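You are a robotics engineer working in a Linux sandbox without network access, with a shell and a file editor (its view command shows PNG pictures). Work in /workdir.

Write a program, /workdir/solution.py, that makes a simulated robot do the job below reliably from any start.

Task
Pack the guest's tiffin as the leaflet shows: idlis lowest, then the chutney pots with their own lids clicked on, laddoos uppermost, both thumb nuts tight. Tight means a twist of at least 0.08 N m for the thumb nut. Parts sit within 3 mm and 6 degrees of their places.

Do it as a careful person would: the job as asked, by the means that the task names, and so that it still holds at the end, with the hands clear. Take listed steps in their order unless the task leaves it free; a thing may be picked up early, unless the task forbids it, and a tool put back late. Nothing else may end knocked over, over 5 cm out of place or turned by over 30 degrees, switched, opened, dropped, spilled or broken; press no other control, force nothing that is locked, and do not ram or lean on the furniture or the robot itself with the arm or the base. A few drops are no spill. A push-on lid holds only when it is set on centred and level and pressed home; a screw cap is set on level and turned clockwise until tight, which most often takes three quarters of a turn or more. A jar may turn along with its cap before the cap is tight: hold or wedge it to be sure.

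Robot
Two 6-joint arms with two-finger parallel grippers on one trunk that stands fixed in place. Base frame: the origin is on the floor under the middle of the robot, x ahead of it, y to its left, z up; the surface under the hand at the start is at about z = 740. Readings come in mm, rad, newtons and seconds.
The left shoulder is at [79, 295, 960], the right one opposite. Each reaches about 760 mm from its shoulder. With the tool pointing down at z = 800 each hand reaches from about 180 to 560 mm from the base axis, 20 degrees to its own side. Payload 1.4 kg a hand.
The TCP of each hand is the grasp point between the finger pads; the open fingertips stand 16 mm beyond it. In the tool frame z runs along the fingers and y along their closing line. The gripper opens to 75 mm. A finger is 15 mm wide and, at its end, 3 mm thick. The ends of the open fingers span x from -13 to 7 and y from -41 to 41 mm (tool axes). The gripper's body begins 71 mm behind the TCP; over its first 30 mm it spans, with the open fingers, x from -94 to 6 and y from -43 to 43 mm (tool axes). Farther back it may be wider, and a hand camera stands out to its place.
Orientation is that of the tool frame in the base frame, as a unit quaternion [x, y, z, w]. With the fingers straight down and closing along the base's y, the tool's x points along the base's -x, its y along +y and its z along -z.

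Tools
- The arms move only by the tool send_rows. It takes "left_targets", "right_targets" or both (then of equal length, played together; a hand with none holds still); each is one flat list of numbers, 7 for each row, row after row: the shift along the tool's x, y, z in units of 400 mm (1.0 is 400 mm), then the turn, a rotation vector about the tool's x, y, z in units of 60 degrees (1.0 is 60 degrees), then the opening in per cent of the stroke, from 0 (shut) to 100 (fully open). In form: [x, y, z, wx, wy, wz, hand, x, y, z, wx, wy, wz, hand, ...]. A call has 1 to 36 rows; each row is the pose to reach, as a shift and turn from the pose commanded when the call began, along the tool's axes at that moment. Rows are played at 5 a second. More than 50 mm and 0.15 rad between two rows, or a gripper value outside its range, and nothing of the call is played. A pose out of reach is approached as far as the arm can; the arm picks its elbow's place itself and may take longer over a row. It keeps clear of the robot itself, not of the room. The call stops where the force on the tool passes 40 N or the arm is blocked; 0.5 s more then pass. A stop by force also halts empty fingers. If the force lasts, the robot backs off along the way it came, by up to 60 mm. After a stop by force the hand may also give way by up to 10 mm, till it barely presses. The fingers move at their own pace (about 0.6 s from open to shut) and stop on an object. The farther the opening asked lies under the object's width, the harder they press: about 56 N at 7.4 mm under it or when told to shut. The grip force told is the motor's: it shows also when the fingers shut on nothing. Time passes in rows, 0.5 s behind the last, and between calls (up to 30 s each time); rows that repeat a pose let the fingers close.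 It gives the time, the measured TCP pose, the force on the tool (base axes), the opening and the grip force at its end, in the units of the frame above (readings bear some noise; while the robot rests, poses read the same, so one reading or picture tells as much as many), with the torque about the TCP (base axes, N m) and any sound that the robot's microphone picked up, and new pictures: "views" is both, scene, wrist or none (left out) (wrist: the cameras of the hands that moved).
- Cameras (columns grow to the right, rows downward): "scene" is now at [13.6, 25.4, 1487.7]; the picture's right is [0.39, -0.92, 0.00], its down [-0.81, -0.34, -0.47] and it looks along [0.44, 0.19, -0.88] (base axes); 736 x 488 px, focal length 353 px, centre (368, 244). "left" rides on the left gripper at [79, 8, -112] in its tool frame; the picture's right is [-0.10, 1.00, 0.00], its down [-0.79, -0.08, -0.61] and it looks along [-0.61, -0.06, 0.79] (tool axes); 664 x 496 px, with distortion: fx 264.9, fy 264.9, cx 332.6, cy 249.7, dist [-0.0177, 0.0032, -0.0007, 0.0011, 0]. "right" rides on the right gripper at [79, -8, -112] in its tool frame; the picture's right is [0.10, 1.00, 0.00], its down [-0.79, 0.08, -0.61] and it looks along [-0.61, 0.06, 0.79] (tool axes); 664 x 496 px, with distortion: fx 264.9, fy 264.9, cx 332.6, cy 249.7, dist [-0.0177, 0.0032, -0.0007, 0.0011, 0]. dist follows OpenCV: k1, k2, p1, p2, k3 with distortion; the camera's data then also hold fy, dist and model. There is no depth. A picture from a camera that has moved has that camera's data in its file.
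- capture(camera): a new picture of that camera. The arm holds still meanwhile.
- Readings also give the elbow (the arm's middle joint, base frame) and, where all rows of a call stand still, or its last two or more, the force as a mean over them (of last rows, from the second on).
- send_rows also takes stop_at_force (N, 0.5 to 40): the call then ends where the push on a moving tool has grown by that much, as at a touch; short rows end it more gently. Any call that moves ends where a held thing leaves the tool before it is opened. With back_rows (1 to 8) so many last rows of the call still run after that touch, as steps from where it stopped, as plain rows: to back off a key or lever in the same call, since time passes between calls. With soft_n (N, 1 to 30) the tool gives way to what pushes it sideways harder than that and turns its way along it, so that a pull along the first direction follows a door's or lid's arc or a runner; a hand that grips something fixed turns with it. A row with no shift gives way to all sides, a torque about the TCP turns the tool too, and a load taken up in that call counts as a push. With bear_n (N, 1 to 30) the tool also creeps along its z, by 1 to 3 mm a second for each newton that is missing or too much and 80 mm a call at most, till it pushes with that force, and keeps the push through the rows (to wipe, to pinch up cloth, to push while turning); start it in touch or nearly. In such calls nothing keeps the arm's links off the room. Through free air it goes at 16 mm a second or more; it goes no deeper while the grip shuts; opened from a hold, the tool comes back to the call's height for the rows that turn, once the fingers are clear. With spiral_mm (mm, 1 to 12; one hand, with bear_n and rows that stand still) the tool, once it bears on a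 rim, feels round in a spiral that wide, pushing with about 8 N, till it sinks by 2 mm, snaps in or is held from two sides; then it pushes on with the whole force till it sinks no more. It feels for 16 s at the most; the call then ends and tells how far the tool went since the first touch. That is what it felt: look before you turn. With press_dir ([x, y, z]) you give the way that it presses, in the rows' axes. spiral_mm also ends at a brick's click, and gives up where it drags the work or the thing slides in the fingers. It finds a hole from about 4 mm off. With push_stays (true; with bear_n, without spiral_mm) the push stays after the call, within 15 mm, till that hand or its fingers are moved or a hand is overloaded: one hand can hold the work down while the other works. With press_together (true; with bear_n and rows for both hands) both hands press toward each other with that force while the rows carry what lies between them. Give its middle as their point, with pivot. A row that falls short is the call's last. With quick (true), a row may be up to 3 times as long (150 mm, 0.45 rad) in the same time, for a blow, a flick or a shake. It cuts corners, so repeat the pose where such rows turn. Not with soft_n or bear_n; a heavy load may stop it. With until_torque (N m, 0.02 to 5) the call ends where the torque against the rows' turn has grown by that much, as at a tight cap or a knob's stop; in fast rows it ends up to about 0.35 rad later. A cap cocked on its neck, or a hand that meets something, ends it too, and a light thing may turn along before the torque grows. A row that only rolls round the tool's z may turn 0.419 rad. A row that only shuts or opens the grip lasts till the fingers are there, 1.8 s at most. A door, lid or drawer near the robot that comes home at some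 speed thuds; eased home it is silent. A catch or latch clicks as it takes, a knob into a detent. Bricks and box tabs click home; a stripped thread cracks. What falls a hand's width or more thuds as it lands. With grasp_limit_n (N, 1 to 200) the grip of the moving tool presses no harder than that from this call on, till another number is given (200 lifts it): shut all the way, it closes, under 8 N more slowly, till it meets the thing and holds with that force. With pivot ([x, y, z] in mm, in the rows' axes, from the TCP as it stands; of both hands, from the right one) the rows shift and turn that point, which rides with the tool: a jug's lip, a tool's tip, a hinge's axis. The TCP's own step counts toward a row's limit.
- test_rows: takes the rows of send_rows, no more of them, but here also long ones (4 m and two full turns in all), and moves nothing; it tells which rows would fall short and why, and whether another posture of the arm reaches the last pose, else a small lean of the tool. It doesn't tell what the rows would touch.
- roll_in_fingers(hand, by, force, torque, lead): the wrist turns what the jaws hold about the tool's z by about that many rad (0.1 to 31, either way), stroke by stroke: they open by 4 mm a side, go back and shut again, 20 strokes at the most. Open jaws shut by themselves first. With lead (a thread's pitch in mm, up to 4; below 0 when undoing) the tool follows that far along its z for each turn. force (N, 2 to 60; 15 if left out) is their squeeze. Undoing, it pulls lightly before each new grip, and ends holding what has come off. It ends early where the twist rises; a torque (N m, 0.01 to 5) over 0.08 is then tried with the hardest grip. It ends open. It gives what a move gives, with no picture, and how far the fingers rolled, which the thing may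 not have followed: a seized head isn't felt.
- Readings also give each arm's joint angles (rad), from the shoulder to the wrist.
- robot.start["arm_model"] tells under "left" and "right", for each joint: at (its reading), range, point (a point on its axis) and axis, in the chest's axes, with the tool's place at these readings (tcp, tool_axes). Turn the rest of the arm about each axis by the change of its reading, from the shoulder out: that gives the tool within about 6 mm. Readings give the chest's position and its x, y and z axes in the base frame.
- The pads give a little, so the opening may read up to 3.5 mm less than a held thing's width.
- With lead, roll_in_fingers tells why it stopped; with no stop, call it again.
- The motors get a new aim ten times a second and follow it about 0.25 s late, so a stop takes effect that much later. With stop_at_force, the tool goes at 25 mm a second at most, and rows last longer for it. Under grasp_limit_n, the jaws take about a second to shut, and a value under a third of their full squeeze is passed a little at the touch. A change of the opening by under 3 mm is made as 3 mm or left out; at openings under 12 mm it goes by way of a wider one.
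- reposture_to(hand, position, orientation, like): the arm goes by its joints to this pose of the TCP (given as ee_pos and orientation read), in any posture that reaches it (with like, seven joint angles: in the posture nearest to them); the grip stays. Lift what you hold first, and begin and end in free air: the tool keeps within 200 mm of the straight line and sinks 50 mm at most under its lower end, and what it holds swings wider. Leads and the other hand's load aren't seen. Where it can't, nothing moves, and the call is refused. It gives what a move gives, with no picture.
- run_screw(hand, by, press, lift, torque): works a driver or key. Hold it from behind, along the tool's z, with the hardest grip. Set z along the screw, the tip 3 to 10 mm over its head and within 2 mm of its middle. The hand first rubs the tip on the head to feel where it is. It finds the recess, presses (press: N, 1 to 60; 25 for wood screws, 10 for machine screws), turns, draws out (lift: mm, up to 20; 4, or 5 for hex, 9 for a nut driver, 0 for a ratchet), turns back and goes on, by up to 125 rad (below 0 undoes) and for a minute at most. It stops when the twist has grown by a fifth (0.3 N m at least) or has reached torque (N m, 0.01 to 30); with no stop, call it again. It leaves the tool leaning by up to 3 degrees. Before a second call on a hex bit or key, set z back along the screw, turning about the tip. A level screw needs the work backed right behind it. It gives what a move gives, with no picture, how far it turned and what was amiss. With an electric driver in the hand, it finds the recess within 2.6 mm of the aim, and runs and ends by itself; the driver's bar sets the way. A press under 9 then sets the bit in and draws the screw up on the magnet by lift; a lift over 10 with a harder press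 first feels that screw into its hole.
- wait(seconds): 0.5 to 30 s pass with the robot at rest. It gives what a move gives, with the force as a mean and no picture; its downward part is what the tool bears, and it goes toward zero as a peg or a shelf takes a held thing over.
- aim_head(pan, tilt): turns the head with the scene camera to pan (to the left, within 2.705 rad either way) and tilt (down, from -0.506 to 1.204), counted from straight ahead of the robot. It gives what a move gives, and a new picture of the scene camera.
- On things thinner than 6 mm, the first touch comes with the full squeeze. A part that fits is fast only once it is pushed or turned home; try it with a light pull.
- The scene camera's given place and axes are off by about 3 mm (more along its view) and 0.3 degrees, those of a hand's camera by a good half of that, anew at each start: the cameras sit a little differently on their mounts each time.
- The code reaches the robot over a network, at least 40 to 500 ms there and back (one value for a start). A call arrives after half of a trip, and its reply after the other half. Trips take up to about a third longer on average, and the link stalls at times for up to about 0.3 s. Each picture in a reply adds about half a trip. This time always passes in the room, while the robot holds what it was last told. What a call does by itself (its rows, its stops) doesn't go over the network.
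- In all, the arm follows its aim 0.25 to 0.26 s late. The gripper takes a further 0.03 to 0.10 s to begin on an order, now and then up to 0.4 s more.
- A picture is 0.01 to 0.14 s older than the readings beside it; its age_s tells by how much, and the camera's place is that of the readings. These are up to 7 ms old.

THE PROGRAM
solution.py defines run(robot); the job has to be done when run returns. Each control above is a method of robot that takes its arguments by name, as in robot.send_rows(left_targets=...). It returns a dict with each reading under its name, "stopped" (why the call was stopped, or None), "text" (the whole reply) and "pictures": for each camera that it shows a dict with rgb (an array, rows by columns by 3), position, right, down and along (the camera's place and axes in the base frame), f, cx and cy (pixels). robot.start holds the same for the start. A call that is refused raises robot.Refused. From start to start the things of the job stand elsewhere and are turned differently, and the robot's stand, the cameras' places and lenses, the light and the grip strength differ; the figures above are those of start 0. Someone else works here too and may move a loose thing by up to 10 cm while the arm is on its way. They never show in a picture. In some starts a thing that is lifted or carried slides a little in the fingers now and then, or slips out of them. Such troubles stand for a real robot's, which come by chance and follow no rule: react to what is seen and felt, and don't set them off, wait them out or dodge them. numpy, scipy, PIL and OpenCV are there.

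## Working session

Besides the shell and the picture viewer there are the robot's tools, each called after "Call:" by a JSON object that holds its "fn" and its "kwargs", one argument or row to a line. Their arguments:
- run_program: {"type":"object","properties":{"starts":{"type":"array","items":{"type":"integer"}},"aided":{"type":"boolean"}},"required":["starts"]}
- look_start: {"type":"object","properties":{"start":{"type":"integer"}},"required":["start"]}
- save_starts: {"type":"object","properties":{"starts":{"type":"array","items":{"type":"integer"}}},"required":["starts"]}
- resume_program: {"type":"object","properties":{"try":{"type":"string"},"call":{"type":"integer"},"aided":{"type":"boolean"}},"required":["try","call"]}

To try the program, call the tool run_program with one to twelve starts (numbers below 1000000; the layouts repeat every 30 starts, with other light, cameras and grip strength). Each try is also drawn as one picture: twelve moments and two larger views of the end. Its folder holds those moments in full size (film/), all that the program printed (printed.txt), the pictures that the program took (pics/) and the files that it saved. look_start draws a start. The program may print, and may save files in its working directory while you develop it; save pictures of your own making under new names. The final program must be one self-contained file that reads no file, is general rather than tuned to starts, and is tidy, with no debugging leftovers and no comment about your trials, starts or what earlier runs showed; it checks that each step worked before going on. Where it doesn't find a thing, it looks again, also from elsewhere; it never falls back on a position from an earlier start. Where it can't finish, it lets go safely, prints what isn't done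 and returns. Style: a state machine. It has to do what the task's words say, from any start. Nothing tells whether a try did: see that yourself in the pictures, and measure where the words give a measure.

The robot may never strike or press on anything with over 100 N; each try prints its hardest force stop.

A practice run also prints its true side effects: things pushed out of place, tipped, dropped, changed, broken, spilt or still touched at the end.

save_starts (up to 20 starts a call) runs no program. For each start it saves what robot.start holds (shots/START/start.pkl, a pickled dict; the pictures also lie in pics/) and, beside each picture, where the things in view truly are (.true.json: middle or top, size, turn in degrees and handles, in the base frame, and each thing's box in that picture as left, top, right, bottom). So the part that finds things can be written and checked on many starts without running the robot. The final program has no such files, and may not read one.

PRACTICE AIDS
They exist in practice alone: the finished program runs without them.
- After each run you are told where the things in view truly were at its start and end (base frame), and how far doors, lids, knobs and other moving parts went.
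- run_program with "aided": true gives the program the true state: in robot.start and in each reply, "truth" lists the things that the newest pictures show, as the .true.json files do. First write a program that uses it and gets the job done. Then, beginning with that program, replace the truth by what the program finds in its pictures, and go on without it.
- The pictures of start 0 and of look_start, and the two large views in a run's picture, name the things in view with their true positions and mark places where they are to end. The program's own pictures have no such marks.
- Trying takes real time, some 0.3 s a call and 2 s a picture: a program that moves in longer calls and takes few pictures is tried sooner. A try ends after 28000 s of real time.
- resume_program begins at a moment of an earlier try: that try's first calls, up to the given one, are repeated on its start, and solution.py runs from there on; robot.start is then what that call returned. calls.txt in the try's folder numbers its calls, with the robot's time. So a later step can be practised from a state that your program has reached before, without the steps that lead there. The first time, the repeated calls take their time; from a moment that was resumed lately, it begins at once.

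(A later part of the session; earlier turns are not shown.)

```bash
cd /workdir && cat src/06_world.py
```

```text
# ------------------------------------------------------------------ the table and what is on it

LYING = spread(0.1, 10, 15, 0.2)
WANDER = spread(0.09, 0.09, 0.35, 0.35)
SLIDING = spread(5, 5, 3, 3) * [1, 1, 1, 1, 0.3, 1]
TRUSTED, SURE, AT_ODDS = 0.55, 0.75, 30.0


class Thing(Body):
    def __init__(self, belief, kind):
        super().__init__(belief, None, np.eye(4), LYING)
        self.kind = kind
        self.exposed = 0.0      # share of its outline that the last picture should have shown
        self.doubted = False    # it was not seen where it should have been
        self.pinch = None       # where it is held, tool axes
        self.failed_grasps = []

    @property
    def held(self):
        return self.parent is not None and not isinstance(self.parent, Thing)

    @property
    def loose(self):
        return self.parent is None

    def jolt(self, share=1.0):
        """Allows for this thing's having been bumped, or having slid in the fingers."""
        if self.held:
            self.loosen(share * (SLIDING if self.kind.skin is None else SLIDING * [0.3, 0.5, 0, 1, 1, 1]), self.pinch)
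        elif self.loose:
            self.belief.loosen(self, share * spread(0, 5, 8, 0))
        else:
            guided = self.parent.kind is not TIN
            self.belief.loosen(self, share * (spread(0, 0.3, 0.3, 0) if guided else spread(0, 0, 3, 0)))
            self.parent.jolt(share if guided else 0.5 * share)

    def put_on(self, base):
        """Takes it that this thing was let go on another, or on the table, and may have settled."""
        placed = self.pose()
        if base is None:
            floor = TRAY_Z if self.kind.food and placed[2, 3] > (TABLE_Z + TRAY_Z) / 2 else TABLE_Z
            return self.reset(None, pose(rot_z(yaw_of(placed)), [*placed[:2, 3], floor]), spread(0.1, 3, 3, 0.2))
        self.pass_to(base, spread(2, 1.5, 1.5, 1.5) if self.kind.skin is None else spread(0.5, 0, 2.0, 1.0))
        if self.kind.skin is not None:
            self.local = pose(np.eye(3), self.local[:3, 3])

    def align_with(self, place):
        """Of a part's two like ends, calls that one its first which points the way of `place`."""
        if self.local[:3, 0] @ place[:3, 0] < 0:
            self.local = self.local @ pose(rot_z(np.pi), np.zeros(3))

    def seat(self, place, guided):
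        """Takes it that this thing rests level at the height of its place, and right on it if it is guided."""
        if guided:
            self.reset(self.parent, place, spread(0.15, 0.4, 0.4, 0.4))
        else:
            self.reset(self.parent, pose(np.eye(3), [*self.local[:2, 3], place[2, 3]]), spread(0.2, 0, 1.0, 0.4))

    def hides(self, eye, points):
        """Which of these points (base frame) this thing covers for an eye above them."""
        back = inverse(self.pose())
        points, rays = carry(back, points), carry(back, eye) - carry(back, points)
        rays /= norm(rays)[:, None]
        z, climb = points[:, 2], rays[:, 2]
        hidden = np.zeros(len(points), bool)
        for x, bore, radius, low, high, rounding in self.kind.drums:
            start, flat = points[:, :2] - [x, 0], rays[:, :2]
            a, b = np.sum(flat * flat, axis=1) + 1e-9, np.sum(start * flat, axis=1)
            room = b * b - a * (np.sum(start * start, axis=1) - (radius + 0.7 - 0.15 * rounding) ** 2)
            near, far = ((-b + sign * np.sqrt(np.maximum(room, 0))) / a for sign in (-1, 1))
            entry = np.where((norm(start) < bore) & (z > low), far, np.maximum(near, 4))
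            hidden |= (room > 0) & (far > 4) & (z + entry * climb < high - 0.2 * rounding) & (z + far * climb > low)
        return hidden


def opened(mask, size):
    """What remains of a region of the plan when all that is narrower than `size` is taken away."""
    return cv2.morphologyEx(mask.astype(np.uint8), cv2.MORPH_OPEN, square(size)) > 0


def distance_to(mask):
    """The distance from a region of the plan, negative within it."""
    outside, inside = (cv2.distanceTransform(m.astype(np.uint8), cv2.DIST_L2, 5) for m in (~mask, mask))
    return np.clip(CELL * (outside - inside), -200, 200)


def hull_of(xy):
    mask = np.zeros(PLAN.shape[:2], np.uint8)
    if len(xy):
        cv2.fillConvexPoly(mask, cv2.convexHull(np.round(cells(xy)).astype(np.int32)), 1)
    return mask > 0


class Room:
    """The fixed things on and around the table, as the head sees them.

    Large pale things (walls, leaflets) count as tall and may lean away; others count as low.
    """

    def __init__(self):
        self.bare, self.green, self.pale = np.zeros((3, *PLAN.shape[:2]), bool)
        self.tall, self.low, self.tray = np.full((3, *PLAN.shape[:2]), 200, np.float32)
        self.front, self.eye = PLAN[0, 0, 0], None

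    def take_in(self, picture, lens):
        colours, shown = plan_view(picture, lens, TABLE_Z + 5)
        self.bare |= shown & (likeness(colours, "table") > 0.5) & (colours.mean(axis=2) > 40)
        self.green |= shown & (likeness(colours, "tray") > 0.5)
        self.pale |= shown & (colours[..., 2] > 1.07 * colours[..., 0]) & (colours.mean(axis=2) > 60)
        self.eye = lens[:3, 3]

    def work_out(self, things):
        """Makes the maps of distances, leaving out what the known things hide."""
        for thing in things:
            for solid in [solid for solid in thing.kind.drums if solid[2] > ROD_RADIUS]:
                points = carry(thing.pose(), skin_of([solid], 8.0))
                shadow = self.eye + (points - self.eye) * (self.eye[2] - TABLE_Z) / (self.eye[2] - points[:, 2:])
                self.bare |= hull_of(np.vstack([points, shadow])[:, :2])
        _, labels, stats, _ = cv2.connectedComponentsWithStats(opened(self.green, 8).astype(np.uint8))
        tray = hull_of(PLAN[(labels > 0) & (stats[labels, cv2.CC_STAT_AREA] * CELL ** 2 > 8000)])
        solid = ~opened(self.bare, 22) & (distance_to(tray) > 12)
        share = (~solid).mean(axis=1)
        first = np.argmax(share > 0.6 * share.max())
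        solid[:first + 8] = opened(solid, 60)[first + 8]
        solid = opened(solid, 20)
        tall = opened(solid & ~opened(~self.pale, 70), 110)
        self.front = PLAN[first, 0, 0]
        self.tall, self.low, self.tray = distance_to(tall), distance_to(solid), distance_to(tray)

    def gaps(self, points):
        """How far points are from the robot's stand, from the fixed things and from the tray's rim."""
        x, y, z = points.T
        height, at = z - TABLE_Z, cells(points[:, :2])
        return np.minimum.reduce([np.maximum(x - 150, z - 925), x - 90,
                                  sample(self.tall, cells(np.c_[x - 0.6 * height, y])) + 8,
                                  np.maximum(sample(self.low, at) + 0.3 * height, height - 110),
                                  np.maximum(np.abs(sample(self.tray, at) + 4) - 4, height - 10)])

    def free(self, points):
        """How far within the bare table these places lie, or within the tray if they are at its height."""
        at = cells(points[..., :2])
        table = np.minimum.reduce([points[..., 0] - self.front, sample(self.low, at), sample(self.tray, at)])
        return np.where(points[..., 2] > TABLE_Z + 2, -sample(self.tray, at) - 6, table)


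def adrift(camera):
    """Whether too little is known of a camera's axes to look for each thing by itself."""
    return norm(camera.doubt()[:3]) > 1.2 * DEG


class World:
    """All that is known of the things, and the means to learn more from a picture."""

    def __init__(self):
        self.belief = Belief()
        self.things = []
        self.missing = [Thing(self.belief, kind) for kind in KINDS for _ in range(kind.count)]
        self.room = Room()

    def of_kind(self, kind):
        return [thing for thing in self.things if thing.kind is kind]

    def tiffin(self):
        """The frame and the flat parts on it, lowest first."""
        parts = [thing for thing in self.things if thing.kind.skin is None and isinstance(thing.parent, Thing)]
        return self.of_kind(FRAME) + sorted(parts, key=lambda part: part.local[2, 3])

    def lose(self, thing):
        self.things.remove(thing)
        self.missing.append(thing)
        thing.reset(None, thing.pose(), LYING)

    def measure(self, camera, body, sighting):
        placed, J = body.seen_from(camera)
        return sighting.root @ J, sighting.pull - sighting.root @ twist_between(sighting.placed, placed)

    def take_in(self, camera, pairs):
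        """Updates the belief with pairs of a body and its sighting."""
        def measure():
            slopes, misfits = zip(*(self.measure(camera, *pair) for pair in pairs))
            return np.vstack(slopes), np.concatenate(misfits)
        if pairs:
            self.belief.update(measure)

    def in_plain_view(self, camera, kind, placed, things):
        """A test for points (camera axes) of a part at this pose: that none of these things covers them."""
        lens = camera.pose()
        way = placed[:3, 3] - lens[:3, 3]
        between = [other for other in things if norm(np.cross(other.pose()[:3, 3] - lens[:3, 3], way)) / norm(way)
                   < other.kind.radius + kind.radius + other.kind.height + kind.height]

        def visible(points):
            points = carry(lens, points)
            return ~np.any([np.zeros(len(points), bool)] + [other.hides(lens[:3, 3], points) for other in between], axis=0)
        return visible

    def uncovered(self, camera, thing):
        others = [other for other in self.things if other is not thing or thing.kind.skin is None]
        return self.in_plain_view(camera, thing.kind, thing.pose(), others)

    def slack(self, camera, thing):
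        """A thing's pose in a camera's axes, and generously how far it may be off."""
        placed, J = thing.seen_from(camera)
        root = in_axes(inverse(camera.pose())) * spread(0.3, 0.5, 1.0, 1.0)
        return placed, 2 * J @ self.belief.P @ J.T + root @ root.T

    def orient(self, picture, camera):
        """Finds how a camera that is not yet calibrated looks at the known things."""
        contours = []
        for thing in self.things:
            placed = thing.seen_from(camera)[0]
            if 60 < placed[2, 3] and norm(placed[:3, 3]) < 520:
                points, _, normals, seen = in_view(picture, thing.kind, placed, None)
                some = slice(None, None, 1 + len(points) // 24)
                if seen > 0.5:
                    contours.append((thing.kind.colour, carry(placed, points[some]), normals[some]))
        if contours:
            J = in_axes(camera.pose()).T @ camera.slopes()
            return seek(picture, contours, np.zeros(3), 1.5 * J @ self.belief.P @ J.T, 700)
        return np.zeros(6)

    def tin_around(self, thing):
        for tin in self.of_kind(TIN) if thing.kind.skin is not None else []:
            x, y, z = carry(inverse(tin.pose()), thing.pose()[:3, 3])
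            if np.hypot(x, y) < TIN_RADIUS and 0 < z < TIN_TOP:
                return tin

    def mirrored(self, camera, thing):
        """Whether a thing is seen against the inside of a tin's wall, whose reflections falsify its outline."""
        way = camera.pose()[:3, 3] - thing.pose()[:3, 3]
        return self.tin_around(thing) and (thing.held or way[2] < 0.8 * norm(way))

    def recognise(self, picture, thing, placed, slack, visible, least):
        sighting = fit(picture, thing.kind.in_shade if self.tin_around(thing) else thing.kind, placed, slack, visible)
        if sighting and sighting.support > least and sighting.seen > 0.25:
            if sighting.fill > 0.25 or sighting.support > 0.9 or not thing.loose:
                return sighting

    def follow(self, picture, camera):
        """Refines all things that a picture shows; gives the sightings that agree with each other."""
        lost_bearings = adrift(camera)
        turned_by = nudged(np.eye(4), self.orient(picture, camera)) if lost_bearings else np.eye(4)
        found = {}
        for thing in self.things:
            placed, slack = self.slack(camera, thing)
            if lost_bearings:
                placed, slack = turned_by @ placed, np.diag(spread(1.5, 1.5, 5, 5) ** 2)
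            visible = None if lost_bearings else self.uncovered(camera, thing)
            unseen = placed[2, 3] < 40 or self.mirrored(camera, thing)
            thing.exposed = 0.0 if unseen else in_view(picture, thing.kind, placed, visible)[3]
            if thing.exposed > 0.2 and (sighting := self.recognise(picture, thing, placed, slack, visible, TRUSTED)):
                found[thing] = sighting
        while found:
            surprises = self.belief.surprises([self.measure(camera, *pair) for pair in found.items()])
            if max(surprises) < AT_ODDS:
                break
            del found[list(found)[np.argmax(surprises)]]
        if lost_bearings and len(found) < max(3, sum(thing.exposed > 0.7 for thing in self.things) / 2):
            return {}
        self.take_in(camera, list(found.items()))
        tiffin = self.tiffin()
        for thing in sorted(self.things, key=lambda thing: -thing.exposed * thing.kind.radius):
            astray = self.tin_around(thing) and not set(tiffin) & set(found)
            if thing not in found and thing.exposed > 0.35 and not astray and (sighting := self.trace(picture, camera, thing)):
                found[thing] = sighting
        for group in [tiffin] + [[thing] for thing in self.things if thing not in tiffin]:
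            seen = set(group) & set(found)
            if seen or any(thing.exposed > 0.7 for thing in group):
                group[0].doubted = not seen
        return found

    def trace(self, picture, camera, thing):
        """Looks for a thing a little way off its place."""
        calm = self.belief.P.copy()
        thing.jolt()
        sighting = self.recognise(picture, thing, *self.slack(camera, thing), self.uncovered(camera, thing), SURE)
        if sighting and sighting.seen > 0.35 and self.belief.surprises([self.measure(camera, thing, sighting)])[0] < AT_ODDS:
            self.take_in(camera, [(thing, sighting)])
            return sighting
        self.belief.P = calm

    def discover(self, picture, camera, wanted, least=SURE):
        """Looks all over a picture for things that are missing or are not where they were."""
        lens, wanted, found = camera.pose(), list(wanted), {}
        root = in_axes(inverse(lens)) * spread(0.4, 8, 5, 3)

        def lying_at(placed):
            return [thing for thing in self.things if not thing.held and footprint(thing.kind, thing.pose(), placed[:2, 3], 5)]

        tiffin = self.tiffin()
        if len(tiffin) > 1 and tiffin[0] in wanted:
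            wanted.remove(tiffin[0])
            found.update(self.relocate(picture, camera))
        others = [thing for thing in self.things if thing not in wanted]
        sightings = []
        for kind in [kind for kind in KINDS if any(thing.kind is kind for thing in wanted)]:
            for placed in candidates(picture, lens, kind, kind.floor):
                if not set(lying_at(placed)) & set(others) and lies_free(picture, kind, inverse(lens) @ placed) > 0.4:
                    sightings.append(fit(picture, kind, inverse(lens) @ placed, root @ root.T,
                                         self.in_plain_view(camera, kind, placed, others)))
        for sighting in sorted(filter(None, sightings), key=lambda s: -merit(picture, s)):
            placed = lens @ sighting.placed
            placed = pose(rot_z(yaw_of(placed)), [*placed[:2, 3], floor_under(picture, sighting)])
            ofkind = [thing for thing in wanted if thing.kind is sighting.kind]
            if merit(picture, sighting) < least or not ofkind or not set(lying_at(placed)) <= set(wanted):
                continue
            thing = min(ofkind, key=lambda t: 150.0 if t in self.missing else norm(t.pose()[:3, 3] - placed[:3, 3]))
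            for other in lying_at(placed):
                self.lose(other)
            if thing in self.missing:
                self.missing.remove(thing)
                self.things.append(thing)
            wanted.remove(thing)
            thing.reset(None, placed, LYING)
            thing.doubted, found[thing] = False, sighting
            self.take_in(camera, [(thing, sighting)])
        return found

    def relocate(self, picture, camera):
        """Looks all over a picture for the tiffin, which shows best by its uppermost tin or its lid."""
        frame, *_, top = [part for part in self.tiffin() if part.kind is not HANDLE]
        was, rest = frame.local, [thing.pose()[:2, 3] for thing in self.of_kind(top.kind) if thing.loose]
        for placed in candidates(picture, camera.pose(), top.kind, top.pose()[2, 3]):
            if norm(placed[:2, 3] - was[:2, 3]) < 130 and all(norm(placed[:2, 3] - at) > 80 for at in rest):
                frame.local = pose(rot_z(wrap(yaw_of(placed) - yaw_of(was), np.pi)) @ was[:3, :3], [*placed[:2, 3], was[2, 3]])
                if sighting := self.trace(picture, camera, top):
                    frame.doubted = False
                    return {top: sighting}
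                frame.local = was
        return {}

    def rummage(self, picture, camera, tin):
        """Looks for missing things on the floor of a tin."""
        found = {}
        for thing in [thing for thing in self.missing if thing.kind.skin is not None]:
            taken = [other.pose()[:3, 3] for other in self.things if other.parent is tin]
            for spot in [np.zeros(3), *arc(0, 0, 24, spacing=18)[:, :3]]:
                thing.reset(tin, pose(np.eye(3), spot + TIN_FLOOR * UP), spread(0.5, 0, 6, 1))
                sighting = self.recognise(picture, thing, *self.slack(camera, thing), self.uncovered(camera, thing), SURE)
                if sighting and sighting.seen > 0.5 and all(norm(carry(camera.pose(), sighting.placed[:3, 3]) - at) > 28 for at in taken):
                    self.missing.remove(thing)
                    self.things.append(thing)
                    self.take_in(camera, [(thing, sighting)])
                    thing.doubted, found[thing] = False, sighting
                    break
        return found

    def unaccounted(self):
        return self.missing + [thing for thing in self.things if thing.doubted and thing.loose]


class Hand:
    """The estimate of where one gripper and its camera truly are."""

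    def __init__(self, world, start, side):
        self.world, self.side = world, side
        self.chain = Chain(start, side)
        self.linkage = Linkage(world.belief, self.chain)
        self.tool = Body(world.belief, self.linkage, np.eye(4), WANDER)
        mount = inverse(self.chain.tool) @ Picture(start["pictures"][side], np.ones(3)).given
        self.camera = Body(world.belief, self.tool, mount, spread(0.2, 0.2, 1.6, 1.6))
        self.width, self.whites = STROKE, []

    @property
    def calibrated(self):
        return not adrift(self.camera)

    def read(self, reply):
        reading = pose(Rotation.from_quat(reply[self.side + "_orientation"]).as_matrix(), reply[self.side + "_ee_pos"])
        moved = twist_between(self.linkage.reading, reading)
        way = norm(moved[3:]) + 200 * norm(moved[:3])
        self.width = reply[self.side + "_width"]
        if way > 0.6:
            self.linkage.read(np.array(reply[self.side + "_joint angles"])[Chain.MOVING], reading)
            kept = 0.93 * np.exp(-way / 200)
            self.tool.local = blend(np.eye(4), self.tool.local, kept)
            stretched = 1 + min(self.linkage.straying(self.linkage.pose()) / 0.13, 3) ** 2
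            self.world.belief.fade(self.tool, kept, WANDER * np.repeat([1, stretched], 3))

    def picture(self, reply):
        """The hand camera's picture; its first pictures, from high above, tell the table's colour."""
        if len(self.whites) < 5:
            self.whites.append(Picture(reply["pictures"][self.side]).white)
        picture = Picture(reply["pictures"][self.side], np.median(self.whites, axis=0))
        picture.hide_hand(inverse(self.camera.local), self.width)
        return picture

    def find_fingers(self, picture):
        """Learns how the camera sits from the outline of the fully open fingers."""
        sighting = fit(picture, FINGERS, inverse(self.camera.local), np.diag(spread(0.2, 0.2, 2, 2) ** 2))
        if sighting and sighting.support > 0.7:
            self.world.take_in(self.camera, [(self.tool, sighting)])


class Head:
    def __init__(self, world):
        self.world = world
        self.neck = Body(world.belief, None, np.eye(4), np.zeros(6))
        self.camera = Body(world.belief, self.neck, np.eye(4), spread(0.3, 0.3, 2.5, 4.0))

    def picture(self, reply):
        picture = Picture(reply["pictures"]["scene"])
        self.neck.reset(None, picture.given, spread(0.05, 0.05, 0.5, 0.5))
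        return picture
```

```bash
cd /workdir && cat src/07_planning.py
```

```text
# ------------------------------------------------------------------ planning

LEEWAY = 0.05           # rad that joints keep from their limits
PITCHES = np.array([0, 8, 16, 24, 32, 39, 45, 51]) * DEG
STEEP_VIEW = 32 * DEG   # the pitch up to which the hand's camera sees into the tiffin
HOVER = 45.0            # way of the fingers from the first look to the grasp
ELBOW_ROOM = 30.0       # that the frame keeps from other things
SNUG = 4                # by which the fingers open around a thing inside a tin
ROD_ROOM = 2.0          # more than from other things, as the hand cannot slide off a rod's end
BRUSHING = -1.5         # the least gap at which a finger still gets by
NUT_PLAY = 9            # by which the fingers open between two strokes
WRIST_OFFSET = 44.0     # of the roll axis from the fingertips
# The robot keeps the corners of the gripper's body and the camera ahead of its stand or above it.
CORNERS = np.array([[x, y, -62, 1] for x in (-94, 6) for y in (-43, 43)] + [[98, 0, -120, 1], [98, 0, -94, 1]], float)
KEEP_AHEAD, KEEP_ABOVE = 164.0, 945.0


@dataclass
class Grip:
    """How a kind of part is taken."""
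    height: float       # of the pinch above the part's foot
    depth: float        # of the fingertips below the pinch
    width: float        # of the part between the fingers
    gap: float          # how much wider the fingers come
    force: float
    weight: float = 0.2
    inset: float = 7.0  # of the pinch from the fingers' straight edge
    give: float = 0.0   # how far it may be set down out of level and still settle
    early: float = 0.0  # how far above its place in a tin it is let go


GRIPS = {FRAME: Grip(ROD_TOP - 28, 12, 6, 24, 200, weight=3.3), TIN: Grip(TIN_TOP - 12, 12, 3, 20, 200, weight=0.8),
         LID: Grip(KNOB_TOP - 8, 7, 2 * KNOB_RADIUS, 18, 50), HANDLE: Grip(GRIP_Z, 9, 2 * GRIP_RADIUS, 18, 50),
         IDLI: Grip(10.5, 4.5, 40, 12, 1.5, inset=4.5, give=17 * DEG, early=6),
         LADDOO: Grip(16, 4.5, 32, 12, 1.5, inset=5.5, give=9 * DEG, early=3),
         NUT: Grip(8, 5, 23, 14, 18), **{pot: Grip(21, 6, 36, 14, 14) for pot in POTS},
         **{cap: Grip(6.5, 4.5, 40, 14, 14) for cap in CAPS}}


# Where a fingertip can bear on a part to draw it along.
DRAG_POINTS = {LID: arc(0, LID_TOP, 40, spacing=10)[:, :3], HANDLE: np.array([[x, 0, STRIP_TOP] for x in (-52, 52)]),
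               **{cap: arc(0, cap.height, 6)[:, :3] for cap in CAPS}}


def pinch_point(grip, pitch):
    """The point between the fingers at which they hold a part."""
    inset = grip.inset * (1 - 0.35 * pitch)
    return np.array([FINGER_X - inset, 0, FINGER_END - (grip.depth - inset * np.sin(pitch)) / np.cos(pitch)])


def grasps(kind):
    """Tool poses in a part's axes, by family; those of a family differ only by the part's symmetry."""
    grip = GRIPS[kind]
    if kind is TIN:
        holds = [((TIN_RADIUS - 2) * heading(a), a + side * 90 * DEG)
                 for a in np.arange(60, 121, 10) * DEG for side in (1, -1)]
    elif kind is FRAME:
        holds = [(ROD_X * heading(0), side * a) for a in np.arange(70, 111, 20) * DEG for side in (1, -1)]
    else:
        holds = [(np.zeros(3), yaw) for yaw in (np.arange(0, 180, 15) * DEG if kind is LID else [0.0])]
    families = []
    for (point, yaw), pitch in itertools.product(holds, PITCHES):
        R = tool_axes(yaw, pitch)
        families.append(symmetries(kind) @ pose(R, point + grip.height * UP - R @ pinch_point(grip, pitch)))
    return np.array(families)


def symmetries(kind):
    step = 180 if kind.skin is None else 5 if kind.food else 10
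    return np.array([pose(rot_z(a), np.zeros(3)) for a in np.arange(0, 360, step) * DEG])


def pinch_of(kind, grasp):
    """The point of a part (its own axes) at which a grasp pinches it."""
    return carry(grasp, pinch_point(GRIPS[kind], pitch_of(grasp)))


def pitch_of(tool):
    return np.arccos(np.clip(-tool[..., 2, 2], -1, 1))


class Clutter:
    """All that a hand has to stay clear of."""

    FAR = 25.0

    def __init__(self, world, without=()):
        self.room = world.room
        drums = []
        for thing in world.things:
            if thing not in without and not thing.held:
                nudge = 1.5 if thing.kind.food and not thing.loose else 0.0     # which does packed food no harm
                for x, bore, radius, low, high, rounding in thing.kind.drums:
                    foot = carry(thing.pose(), [x, 0, 0])
                    drums.append([*foot[:2], bore, radius - nudge, foot[2] + low, foot[2] + high, rounding])
        self.drums = np.array(drums).reshape(-1, 7)
        self.rods = np.array([[x, y, z] for x, y, _, radius, low, high, _ in drums if radius == ROD_RADIUS
                              for z in np.arange(high - ROD_RADIUS, low, -4)])

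    def gap(self, points, table=TABLE_Z):
        """The least distance from these points to anything."""
        least = min(self.FAR, points[:, 2].min() - table, self.room.gaps(points).min())
        points = points[points[:, 2] < self.drums[:, 5].max(initial=0) + self.FAR]
        if not len(points):
            return least
        low, high = points.min(axis=0) - self.FAR, points.max(axis=0) + self.FAR
        reach = self.drums[:, 3:4]
        near = np.all((self.drums[:, :2] + reach > low[:2]) & (self.drums[:, :2] - reach < high[:2]), axis=1)
        for x, y, bore, radius, foot, top, rounding in self.drums[near & (self.drums[:, 5] > low[2])]:
            px, py, pz = points[points[:, 2] < top + least].T
            if len(px):
                r = np.hypot(px - x, py - y)
                side = np.maximum(r - radius, bore - r) + rounding
                up = np.maximum(pz - top, foot - pz) + rounding
                outside = np.hypot(np.maximum(side, 0), np.maximum(up, 0))
                least = min(least, (outside + np.minimum(np.maximum(side, up), 0)).min() - rounding)
        return least

    def gap_at(self, tool, shape, table=TABLE_Z, enough=-np.inf):
        """The same for an arm at a pose.  The rods are so thin that they could pass between its points."""
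        gap = shape.distances(tool, self.rods).min() - ROD_RADIUS - ROD_ROOM if len(self.rods) else self.FAR
        return gap if gap < enough else min(gap, self.gap(carry(tool, shape.points), table))

    def gap_along(self, poses, shape, table=TABLE_Z, enough=-np.inf):
        least = self.FAR
        for T in poses:
            least = min(least, self.gap_at(T, shape, table, enough))
            if least < enough:
                break
        return least


def straight(start, end, spacing):
    twist = twist_between(start, end)
    count = int(max(norm(twist[3:]), 100 * norm(twist[:3])) / spacing) + 1
    return np.array([nudged(start, twist * k / count) for k in range(count + 1)])


def strain(hand, poses):
    """The cost of working near the arm's limits at these poses; endless beyond them."""
    leeway = hand.chain.leeway(hand.linkage.postures(poses)).min(axis=(0, 1))
    x, _, z, _ = np.moveaxis(poses @ CORNERS.T, -2, 0)
    room = np.minimum(np.maximum(x - KEEP_AHEAD, z - KEEP_ABOVE), 4 * (z - TABLE_Z - 7)).min(axis=(0, -1))
    cost = 3 * np.clip(1 - leeway / 0.25, 0, 1) ** 2 + 15 * np.clip(1 - room / 32, 0, 1) ** 2
    return np.where((leeway > LEEWAY) & (room > 0), cost, np.inf)


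def crowding(gap):
    """The cost of passing something at this distance."""
    return np.inf if gap < BRUSHING else 12 * np.exp(-gap / 2.5)


def cheapest(costs, extra):
    """The least of costs[i] + extra(i) with its index; extra is dear to work out and never negative."""
    best = (np.inf, None)
    for i in np.argsort(costs):
        if costs[i] >= best[0] - 0.2:
            break
        best = min(best, (costs[i] + extra(i), i), key=lambda pair: pair[0])
    return best


def hover_over(tools, loose):
    """Where the fingers start their way in: along themselves, but straight down into the tiffin."""
    hovers = tools.copy()
    hovers[..., :3, 3] += 10 * UP - HOVER * (tools[..., :3, 2] if loose else -UP)
    return hovers


def best_pick(hand, clutter, thing, tools):
    """Of these tool poses, the best to come in to and to lift a thing from: cost and index."""
    grip, hovers = GRIPS[thing.kind], hover_over(tools, thing.loose)
    shape, tops = Shape(hand, grip.width + (grip.gap if thing.loose else SNUG)), hovers.copy()
    if not thing.loose:
        tops[:, 2, 3] = tools[:, 2, 3] + rise_over(clutter, thing.pose())
    costs = strain(hand, np.array([tools, tops]))
    for other, failed in thing.failed_grasps:
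        if other is hand:
            costs += 6 * (np.abs(tools[:, :3] - failed[:3]) / [0.3, 0.3, 0.3, 15] < 1).all(axis=(1, 2))
    return cheapest(costs, lambda i: crowding(clutter.gap_along(straight(tools[i], hovers[i], 20), shape, TABLE_Z - 8, BRUSHING)))


def best_place(hand, clutter, kind, tools, rise, extra=0.0):
    """Of these tool poses, the best to come straight down to from `rise` above: cost and index."""
    tops = tools.copy()
    tops[:, 2, 3] += rise
    shape = Shape(hand, GRIPS[kind].width + SNUG)
    return cheapest(strain(hand, np.array([tools, tops])) + extra,
                    lambda i: crowding(clutter.gap_at(tools[i], shape, TABLE_Z - 8, BRUSHING)))


def rise_over(clutter, place):
    """How far over its place a part must be to be clear of all around it."""
    near = norm(clutter.drums[:, :2] - place[:2, 3]) - clutter.drums[:, 3] < 100
    return max(clutter.drums[near, 5].max(initial=TABLE_Z) + 14 - place[2, 3], 30.0)


def leanings(kind):
    """Turns about the closing line by which a part may be set down out of level."""
    leans = np.arange(-16, 17, 4) * DEG
    return leans[np.abs(leans) <= GRIPS[kind].give]


def leaned(tools, lean, foot):
    """Tool poses turned along the closing line about a part's foot (tool axes), on which it will rock back."""
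    R = rot([0, -lean, 0])
    return tools @ pose(R, foot - R @ foot)


def plan_place(hand, clutter, kind, place, in_hand):
    """Cost and the part's pose for letting it go at `place` as it sits in the hand."""
    packing = place[2, 3] > TRAY_Z + 0.5
    level = shifted(place, packing * GRIPS[kind].early * UP) @ symmetries(kind) @ inverse(in_hand)
    tools = np.concatenate([leaned(level, lean, in_hand[:3, 3]) for lean in leanings(kind)])
    extra = np.repeat(np.abs(leanings(kind)) / (5 * DEG), len(level))
    extra += packing * np.maximum(pitch_of(tools) - STEEP_VIEW, 0) / (2 * DEG)
    cost, index = best_place(hand, clutter, kind, tools, rise_over(clutter, place), extra)
    return cost, None if index is None else tools[index] @ in_hand


class Transfer:
    """How one hand can best bring one of some like things to a place."""

    def __init__(self, hand, world, things, place):
        kind, before, after = things[0].kind, Clutter(world), Clutter(world, without=things)
        families = grasps(kind)
        self.hand, self.slants = hand, pitch_of(families[:, 0]) / (20 * DEG)
        self.placing = functools.cache(lambda i: plan_place(hand, after, kind, place, inverse(families[i][0]))[0])
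        picks = {}

        def both_ends_cost(i):
            picks[i] = min(((*best_pick(hand, before, thing, thing.pose() @ families[i]), thing) for thing in things),
                           key=lambda pick: pick[0])
            return picks[i][0] + self.placing(i) if np.isfinite(picks[i][0]) else np.inf

        self.cost, best = cheapest(self.slants, both_ends_cost)
        self.thing = self.grasp = None      # the grasp is the tool's pose in the thing's axes
        if np.isfinite(self.cost):
            self.thing, self.grasp = picks[best][2], families[best][picks[best][1]]

    def ideal_cost(self):
        """The cost if the thing lay where this hand could take it as it likes."""
        return cheapest(self.slants, self.placing)[0]


def lifted(hand, T, height):
    """T raised to a height, and drawn toward the shoulder as far as the arm's reach demands."""
    inward = np.r_[hand.chain.base[:2] - T[:2, 3], 0]
    poses = np.array([shifted(T, max(height - T[2, 3], 0) * UP + share * inward) for share in np.arange(0, 0.6, 0.02)])
    reached = np.isfinite(strain(hand, poses[None]))
    return poses[np.argmax(reached)] if reached.any() else None


def swing(hand, start, end, spacing=12.0):
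    """The tool's way between two poses when all joints turn evenly."""
    first, last = hand.chain.solve(np.array([start, end]))
    count = int(max(norm(end[:3, 3] - start[:3, 3]), 150 * np.abs(last - first).max()) / spacing) + 1
    return np.array([start] + [hand.chain.forward(first + (last - first) * k / count) for k in range(1, count)] + [end])


def plan_route(hand, clutter, start, goal, shape):
    """Legs from start to goal, as low as they are clear; None if there is no way."""
    ends = min(clutter.gap_at(T, shape) for T in (start, goal))
    best, best_gap = None, 3.0
    for height in (0, 830, 870, 910, 935, 955, 985, 1020, 1060):
        stops = [start, lifted(hand, start, height), lifted(hand, goal, height), goal]
        if any(stop is None for stop in stops) or np.isnan(hand.chain.solve(np.array(stops))).any():
            continue
        legs = [straight(*stops[:2], 12.0), swing(hand, *stops[1:3]), straight(*stops[2:], 12.0)]
        upright = min(clutter.gap_along(leg[1:-1], shape) for leg in legs[::2])
        gap = min(clutter.gap_along(legs[1], shape, enough=best_gap), upright + max(8, 18 - ends))
        if gap > best_gap and upright > min(ends, 3.0) - 3.0:
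            best, best_gap = legs, gap
        if best_gap >= 17:
            break
    return best


def plan_view_of(hand, clutter, point):
    """A pose from which the hand's camera looks steeply down on a point."""
    poses, costs = [], []
    for yaw, pitch, way in itertools.product(np.arange(0, 360, 20) * DEG, PITCHES[:4], (170, 210, 250, 290, 330)):
        R, slant = tool_axes(yaw, pitch), pitch + 12 * DEG
        eye = point + way * (np.cos(slant) * UP - np.sin(slant) * heading(yaw))
        poses.append(pose(R, eye - R @ hand.camera.local[:3, 3]))
        costs.append(pitch / (10 * DEG) + way / 80 + norm(twist_between(hand.pose(), poses[-1])[:3]))
    cost, index = cheapest(costs + strain(hand, np.array([poses])), lambda i: crowding(clutter.gap_at(poses[i], hand.shape()) - 10))
    return poses[index] if np.isfinite(cost) else None


def astride(yaw, pitch):
    """The tool's pose for turning a nut whose foot is at the origin."""
    R, grip = tool_axes(yaw, pitch), GRIPS[NUT]
    return pose(R, grip.height * UP - R @ pinch_point(grip, pitch))


def plan_stroke(hand, clutter, seat):
    """The longest clockwise row of such poses by which a hand can turn a nut down to its seat."""
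    shape, strokes = Shape(hand, GRIPS[NUT].width + NUT_PLAY), [[]]
    for pitch in PITCHES[:4]:
        tools = [astride(yaw, pitch) for yaw in np.arange(360, 0, -10) * DEG]
        placed = np.array([[shifted(tool, seat + height * UP) for tool in tools] for height in (0, 25)])
        clear = [cost < 2.5 and clutter.gap_at(tool, shape) > 2.5 for tool, cost in zip(placed[0], strain(hand, placed))]
        strokes += [[tool for tool, _ in run] for free, run in itertools.groupby(zip(2 * tools, 2 * clear), lambda pair: pair[1]) if free]
    return max(strokes, key=len)


def table_spots(xs, ys, yaws, floors=(TABLE_Z,)):
    return np.array([pose(rot_z(yaw), at) for *at, yaw in itertools.product(xs, ys, floors, yaws)])


def spot_gaps(world, thing, spots):
    """For each spot, how far a thing set down there lies within the bare table, and from each other thing."""
    rim = thing.kind.bulk[thing.kind.bulk[:, 2] == 0]
    points = rim @ spots[:, :3, :3].transpose(0, 2, 1) + spots[:, None, :3, 3]
    gaps = {}
    for other in world.things:
        if other is not thing and not other.held:
            gaps[other] = np.min([norm(spots[:, :2, 3] + x * spots[:, :2, 0] - carry(other.pose(), [at, 0, 0])[:2]) - radius - reach
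                                  for x, _, radius, *_ in thing.kind.drums for at, _, reach, *_ in other.kind.drums], axis=0)
    return world.room.free(points).min(axis=1), gaps


def remoteness(hands, spots):
    """The cost of working at these spots with all of these hands."""
    way = np.max([norm(spots[:, :2, 3] - hand.chain.base[:2]) for hand in hands], axis=0)
    return np.maximum(way - 400, 0) / 12 + np.maximum(310 - spots[:, 0, 3], 0) / 8


def plan_drag(hand, world, thing):
    """Cost, tool pose (in the thing's axes) and new spot for drawing a flat thing toward the middle."""
    placed, clutter, best = thing.pose(), Clutter(world, [thing]), (np.inf, None, None)
    toward = np.r_[400, hand.chain.base[1] / 2] - placed[:2, 3]
    spots = np.array([shifted(placed, way * heading(np.arctan2(*toward[::-1]) + turn * DEG))
                      for way in (70, 40) for turn in (0, 25, -25, 50, -50)])
    free, gaps = spot_gaps(world, thing, spots)
    for spot in spots[np.min([free, *gaps.values()], axis=0) > 8][:1]:
        shift = spot[:3, 3] - placed[:3, 3]
        touches = carry(placed, DRAG_POINTS.get(thing.kind, np.zeros((0, 3))))
        for touch in touches[np.argsort(-touches @ shift)[:1]]:
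            rolls = np.array([rot_z(roll * DEG) for roll in (0, 45, -45, 90, -90)])
            tools = np.array([pose(R, touch + 3 * np.sin(pitch) * UP - R @ SHUT_TIP) for yaw in np.arange(0, 360, 15) * DEG
                              for pitch in PITCHES[2:] for R in tool_axes(yaw, pitch) @ rolls])
            ways = np.array([[shifted(tool, by) for tool in tools] for by in (0 * UP, 35 * UP, shift)])
            cost, index = cheapest(strain(hand, ways) + pitch_of(tools) / (20 * DEG), lambda i: crowding(min(
                clutter.gap_along(ways[:, i], Shape(hand, 0), TABLE_Z - 4), Clutter(world).gap_at(tools[i], Shape(hand, 0), 0) + 6)))
            if np.isfinite(cost):
                best = cost, inverse(placed) @ tools[index], spot
    return best


def plan_backdrop(hand, world, over):
    """A pose near `over` at which the hand's camera has the load against the bare table."""
    tools = np.array([shifted(over, way * heading(a * DEG)) for way in (110, 150) for a in range(0, 360, 20)])
    ends = tools @ hand.load.local @ np.array([[x, 0, 0, 1] for x in (-ROD_X, 0, ROD_X)]).T
    eyes = (tools @ hand.camera.local)[:, :, 3:]
    clutter = Clutter(world)

    def covered(i):
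        rays = (ends[i] - eyes[i])[:3].T
        behind = [ends[i, :3].T + rays * share * (TABLE_Z + 15 - ends[i, 2, :, None]) / rays[:, 2:] for share in (0.3, 0.6, 1.0)]
        return 0.3 * (clutter.FAR - clutter.gap(np.vstack(behind), 0)) + crowding(clutter.gap_at(tools[i], hand.shape()) - 8)

    cost, index = cheapest(strain(hand, tools[None]), covered)
    return tools[index] if np.isfinite(cost) else None


# Between the rods and the wall of the lowest tin there is but one way for the hand to each idli's place (frame's axes).
TIGHT_WAYS = np.array([[pose(tool_axes(yaw * DEG, -8 * DEG), IDLI_RING * heading(angle * DEG) + z * UP) for z in (30, 200)]
                       for angle, yaw in ((210, 45), (330, 135), (90, 270))])


def plan_stand(world, hands, frame):
    """Where the frame is to stand so that both hands reach all of it, and the things in the way there."""
    spots = np.concatenate([frame.pose() @ symmetries(FRAME),
                            table_spots(range(270, 460, 10), range(-120, 180, 10), np.arange(0, 360, 15) * DEG)])
    free, gaps = spot_gaps(world, frame, spots)
    cost = remoteness(hands, spots) + 1e3 * (free < 6)
    for x in (ROD_X + WRIST_OFFSET, -ROD_X - WRIST_OFFSET):
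        cost += 3 * np.min([remoteness([hand], spots @ pose(np.eye(3), [x, 0, 0])) for hand in hands], axis=0)
    for way in TIGHT_WAYS:
        cost += np.min([np.full(len(spots), 30), *(strain(hand, spots @ way[:, None]) + 2 * (hand.side == "left") for hand in hands)], axis=0)
    cost[2:] += 2
    for other, gap in gaps.items():
        fixed = other.kind.food or other.kind is TIN
        cost += np.where(gap < ELBOW_ROOM, 1e3 if fixed else 5.0, 3 * np.clip((65 - gap) / (65 - ELBOW_ROOM), 0, 1) ** 2)
    best = np.argmin(cost)
    return spots[best], [other for other, gap in gaps.items() if gap[best] < ELBOW_ROOM]


def plan_aside(world, hands, thing, stand):
    """Free spots, best first, where these hands can take a thing up again with the fingers straight down."""
    yaws = np.arange(0, 180, 45 if thing.kind.skin is None else 180) * DEG
    spots = table_spots(range(250, 560, 15), range(-420, 430, 15), yaws, {TABLE_Z, thing.kind.floor})
    free, gaps = spot_gaps(world, thing, spots)
    gap = np.min([*gaps.values(), norm(spots[:, :2, 3] - stand[:2, 3]) - FRAME.radius - thing.kind.radius - 25], axis=0)
    cost = remoteness(hands, spots) + 1e3 * (free < 10) + 1e3 * (gap < 20) + np.maximum(55 - gap, 0) / 6
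    cost += 10 * (spots[:, 2, 3] != thing.kind.floor)
    return [spots[i] for i in np.argsort(cost)[:40:8] if cost[i] < 1e3]
```

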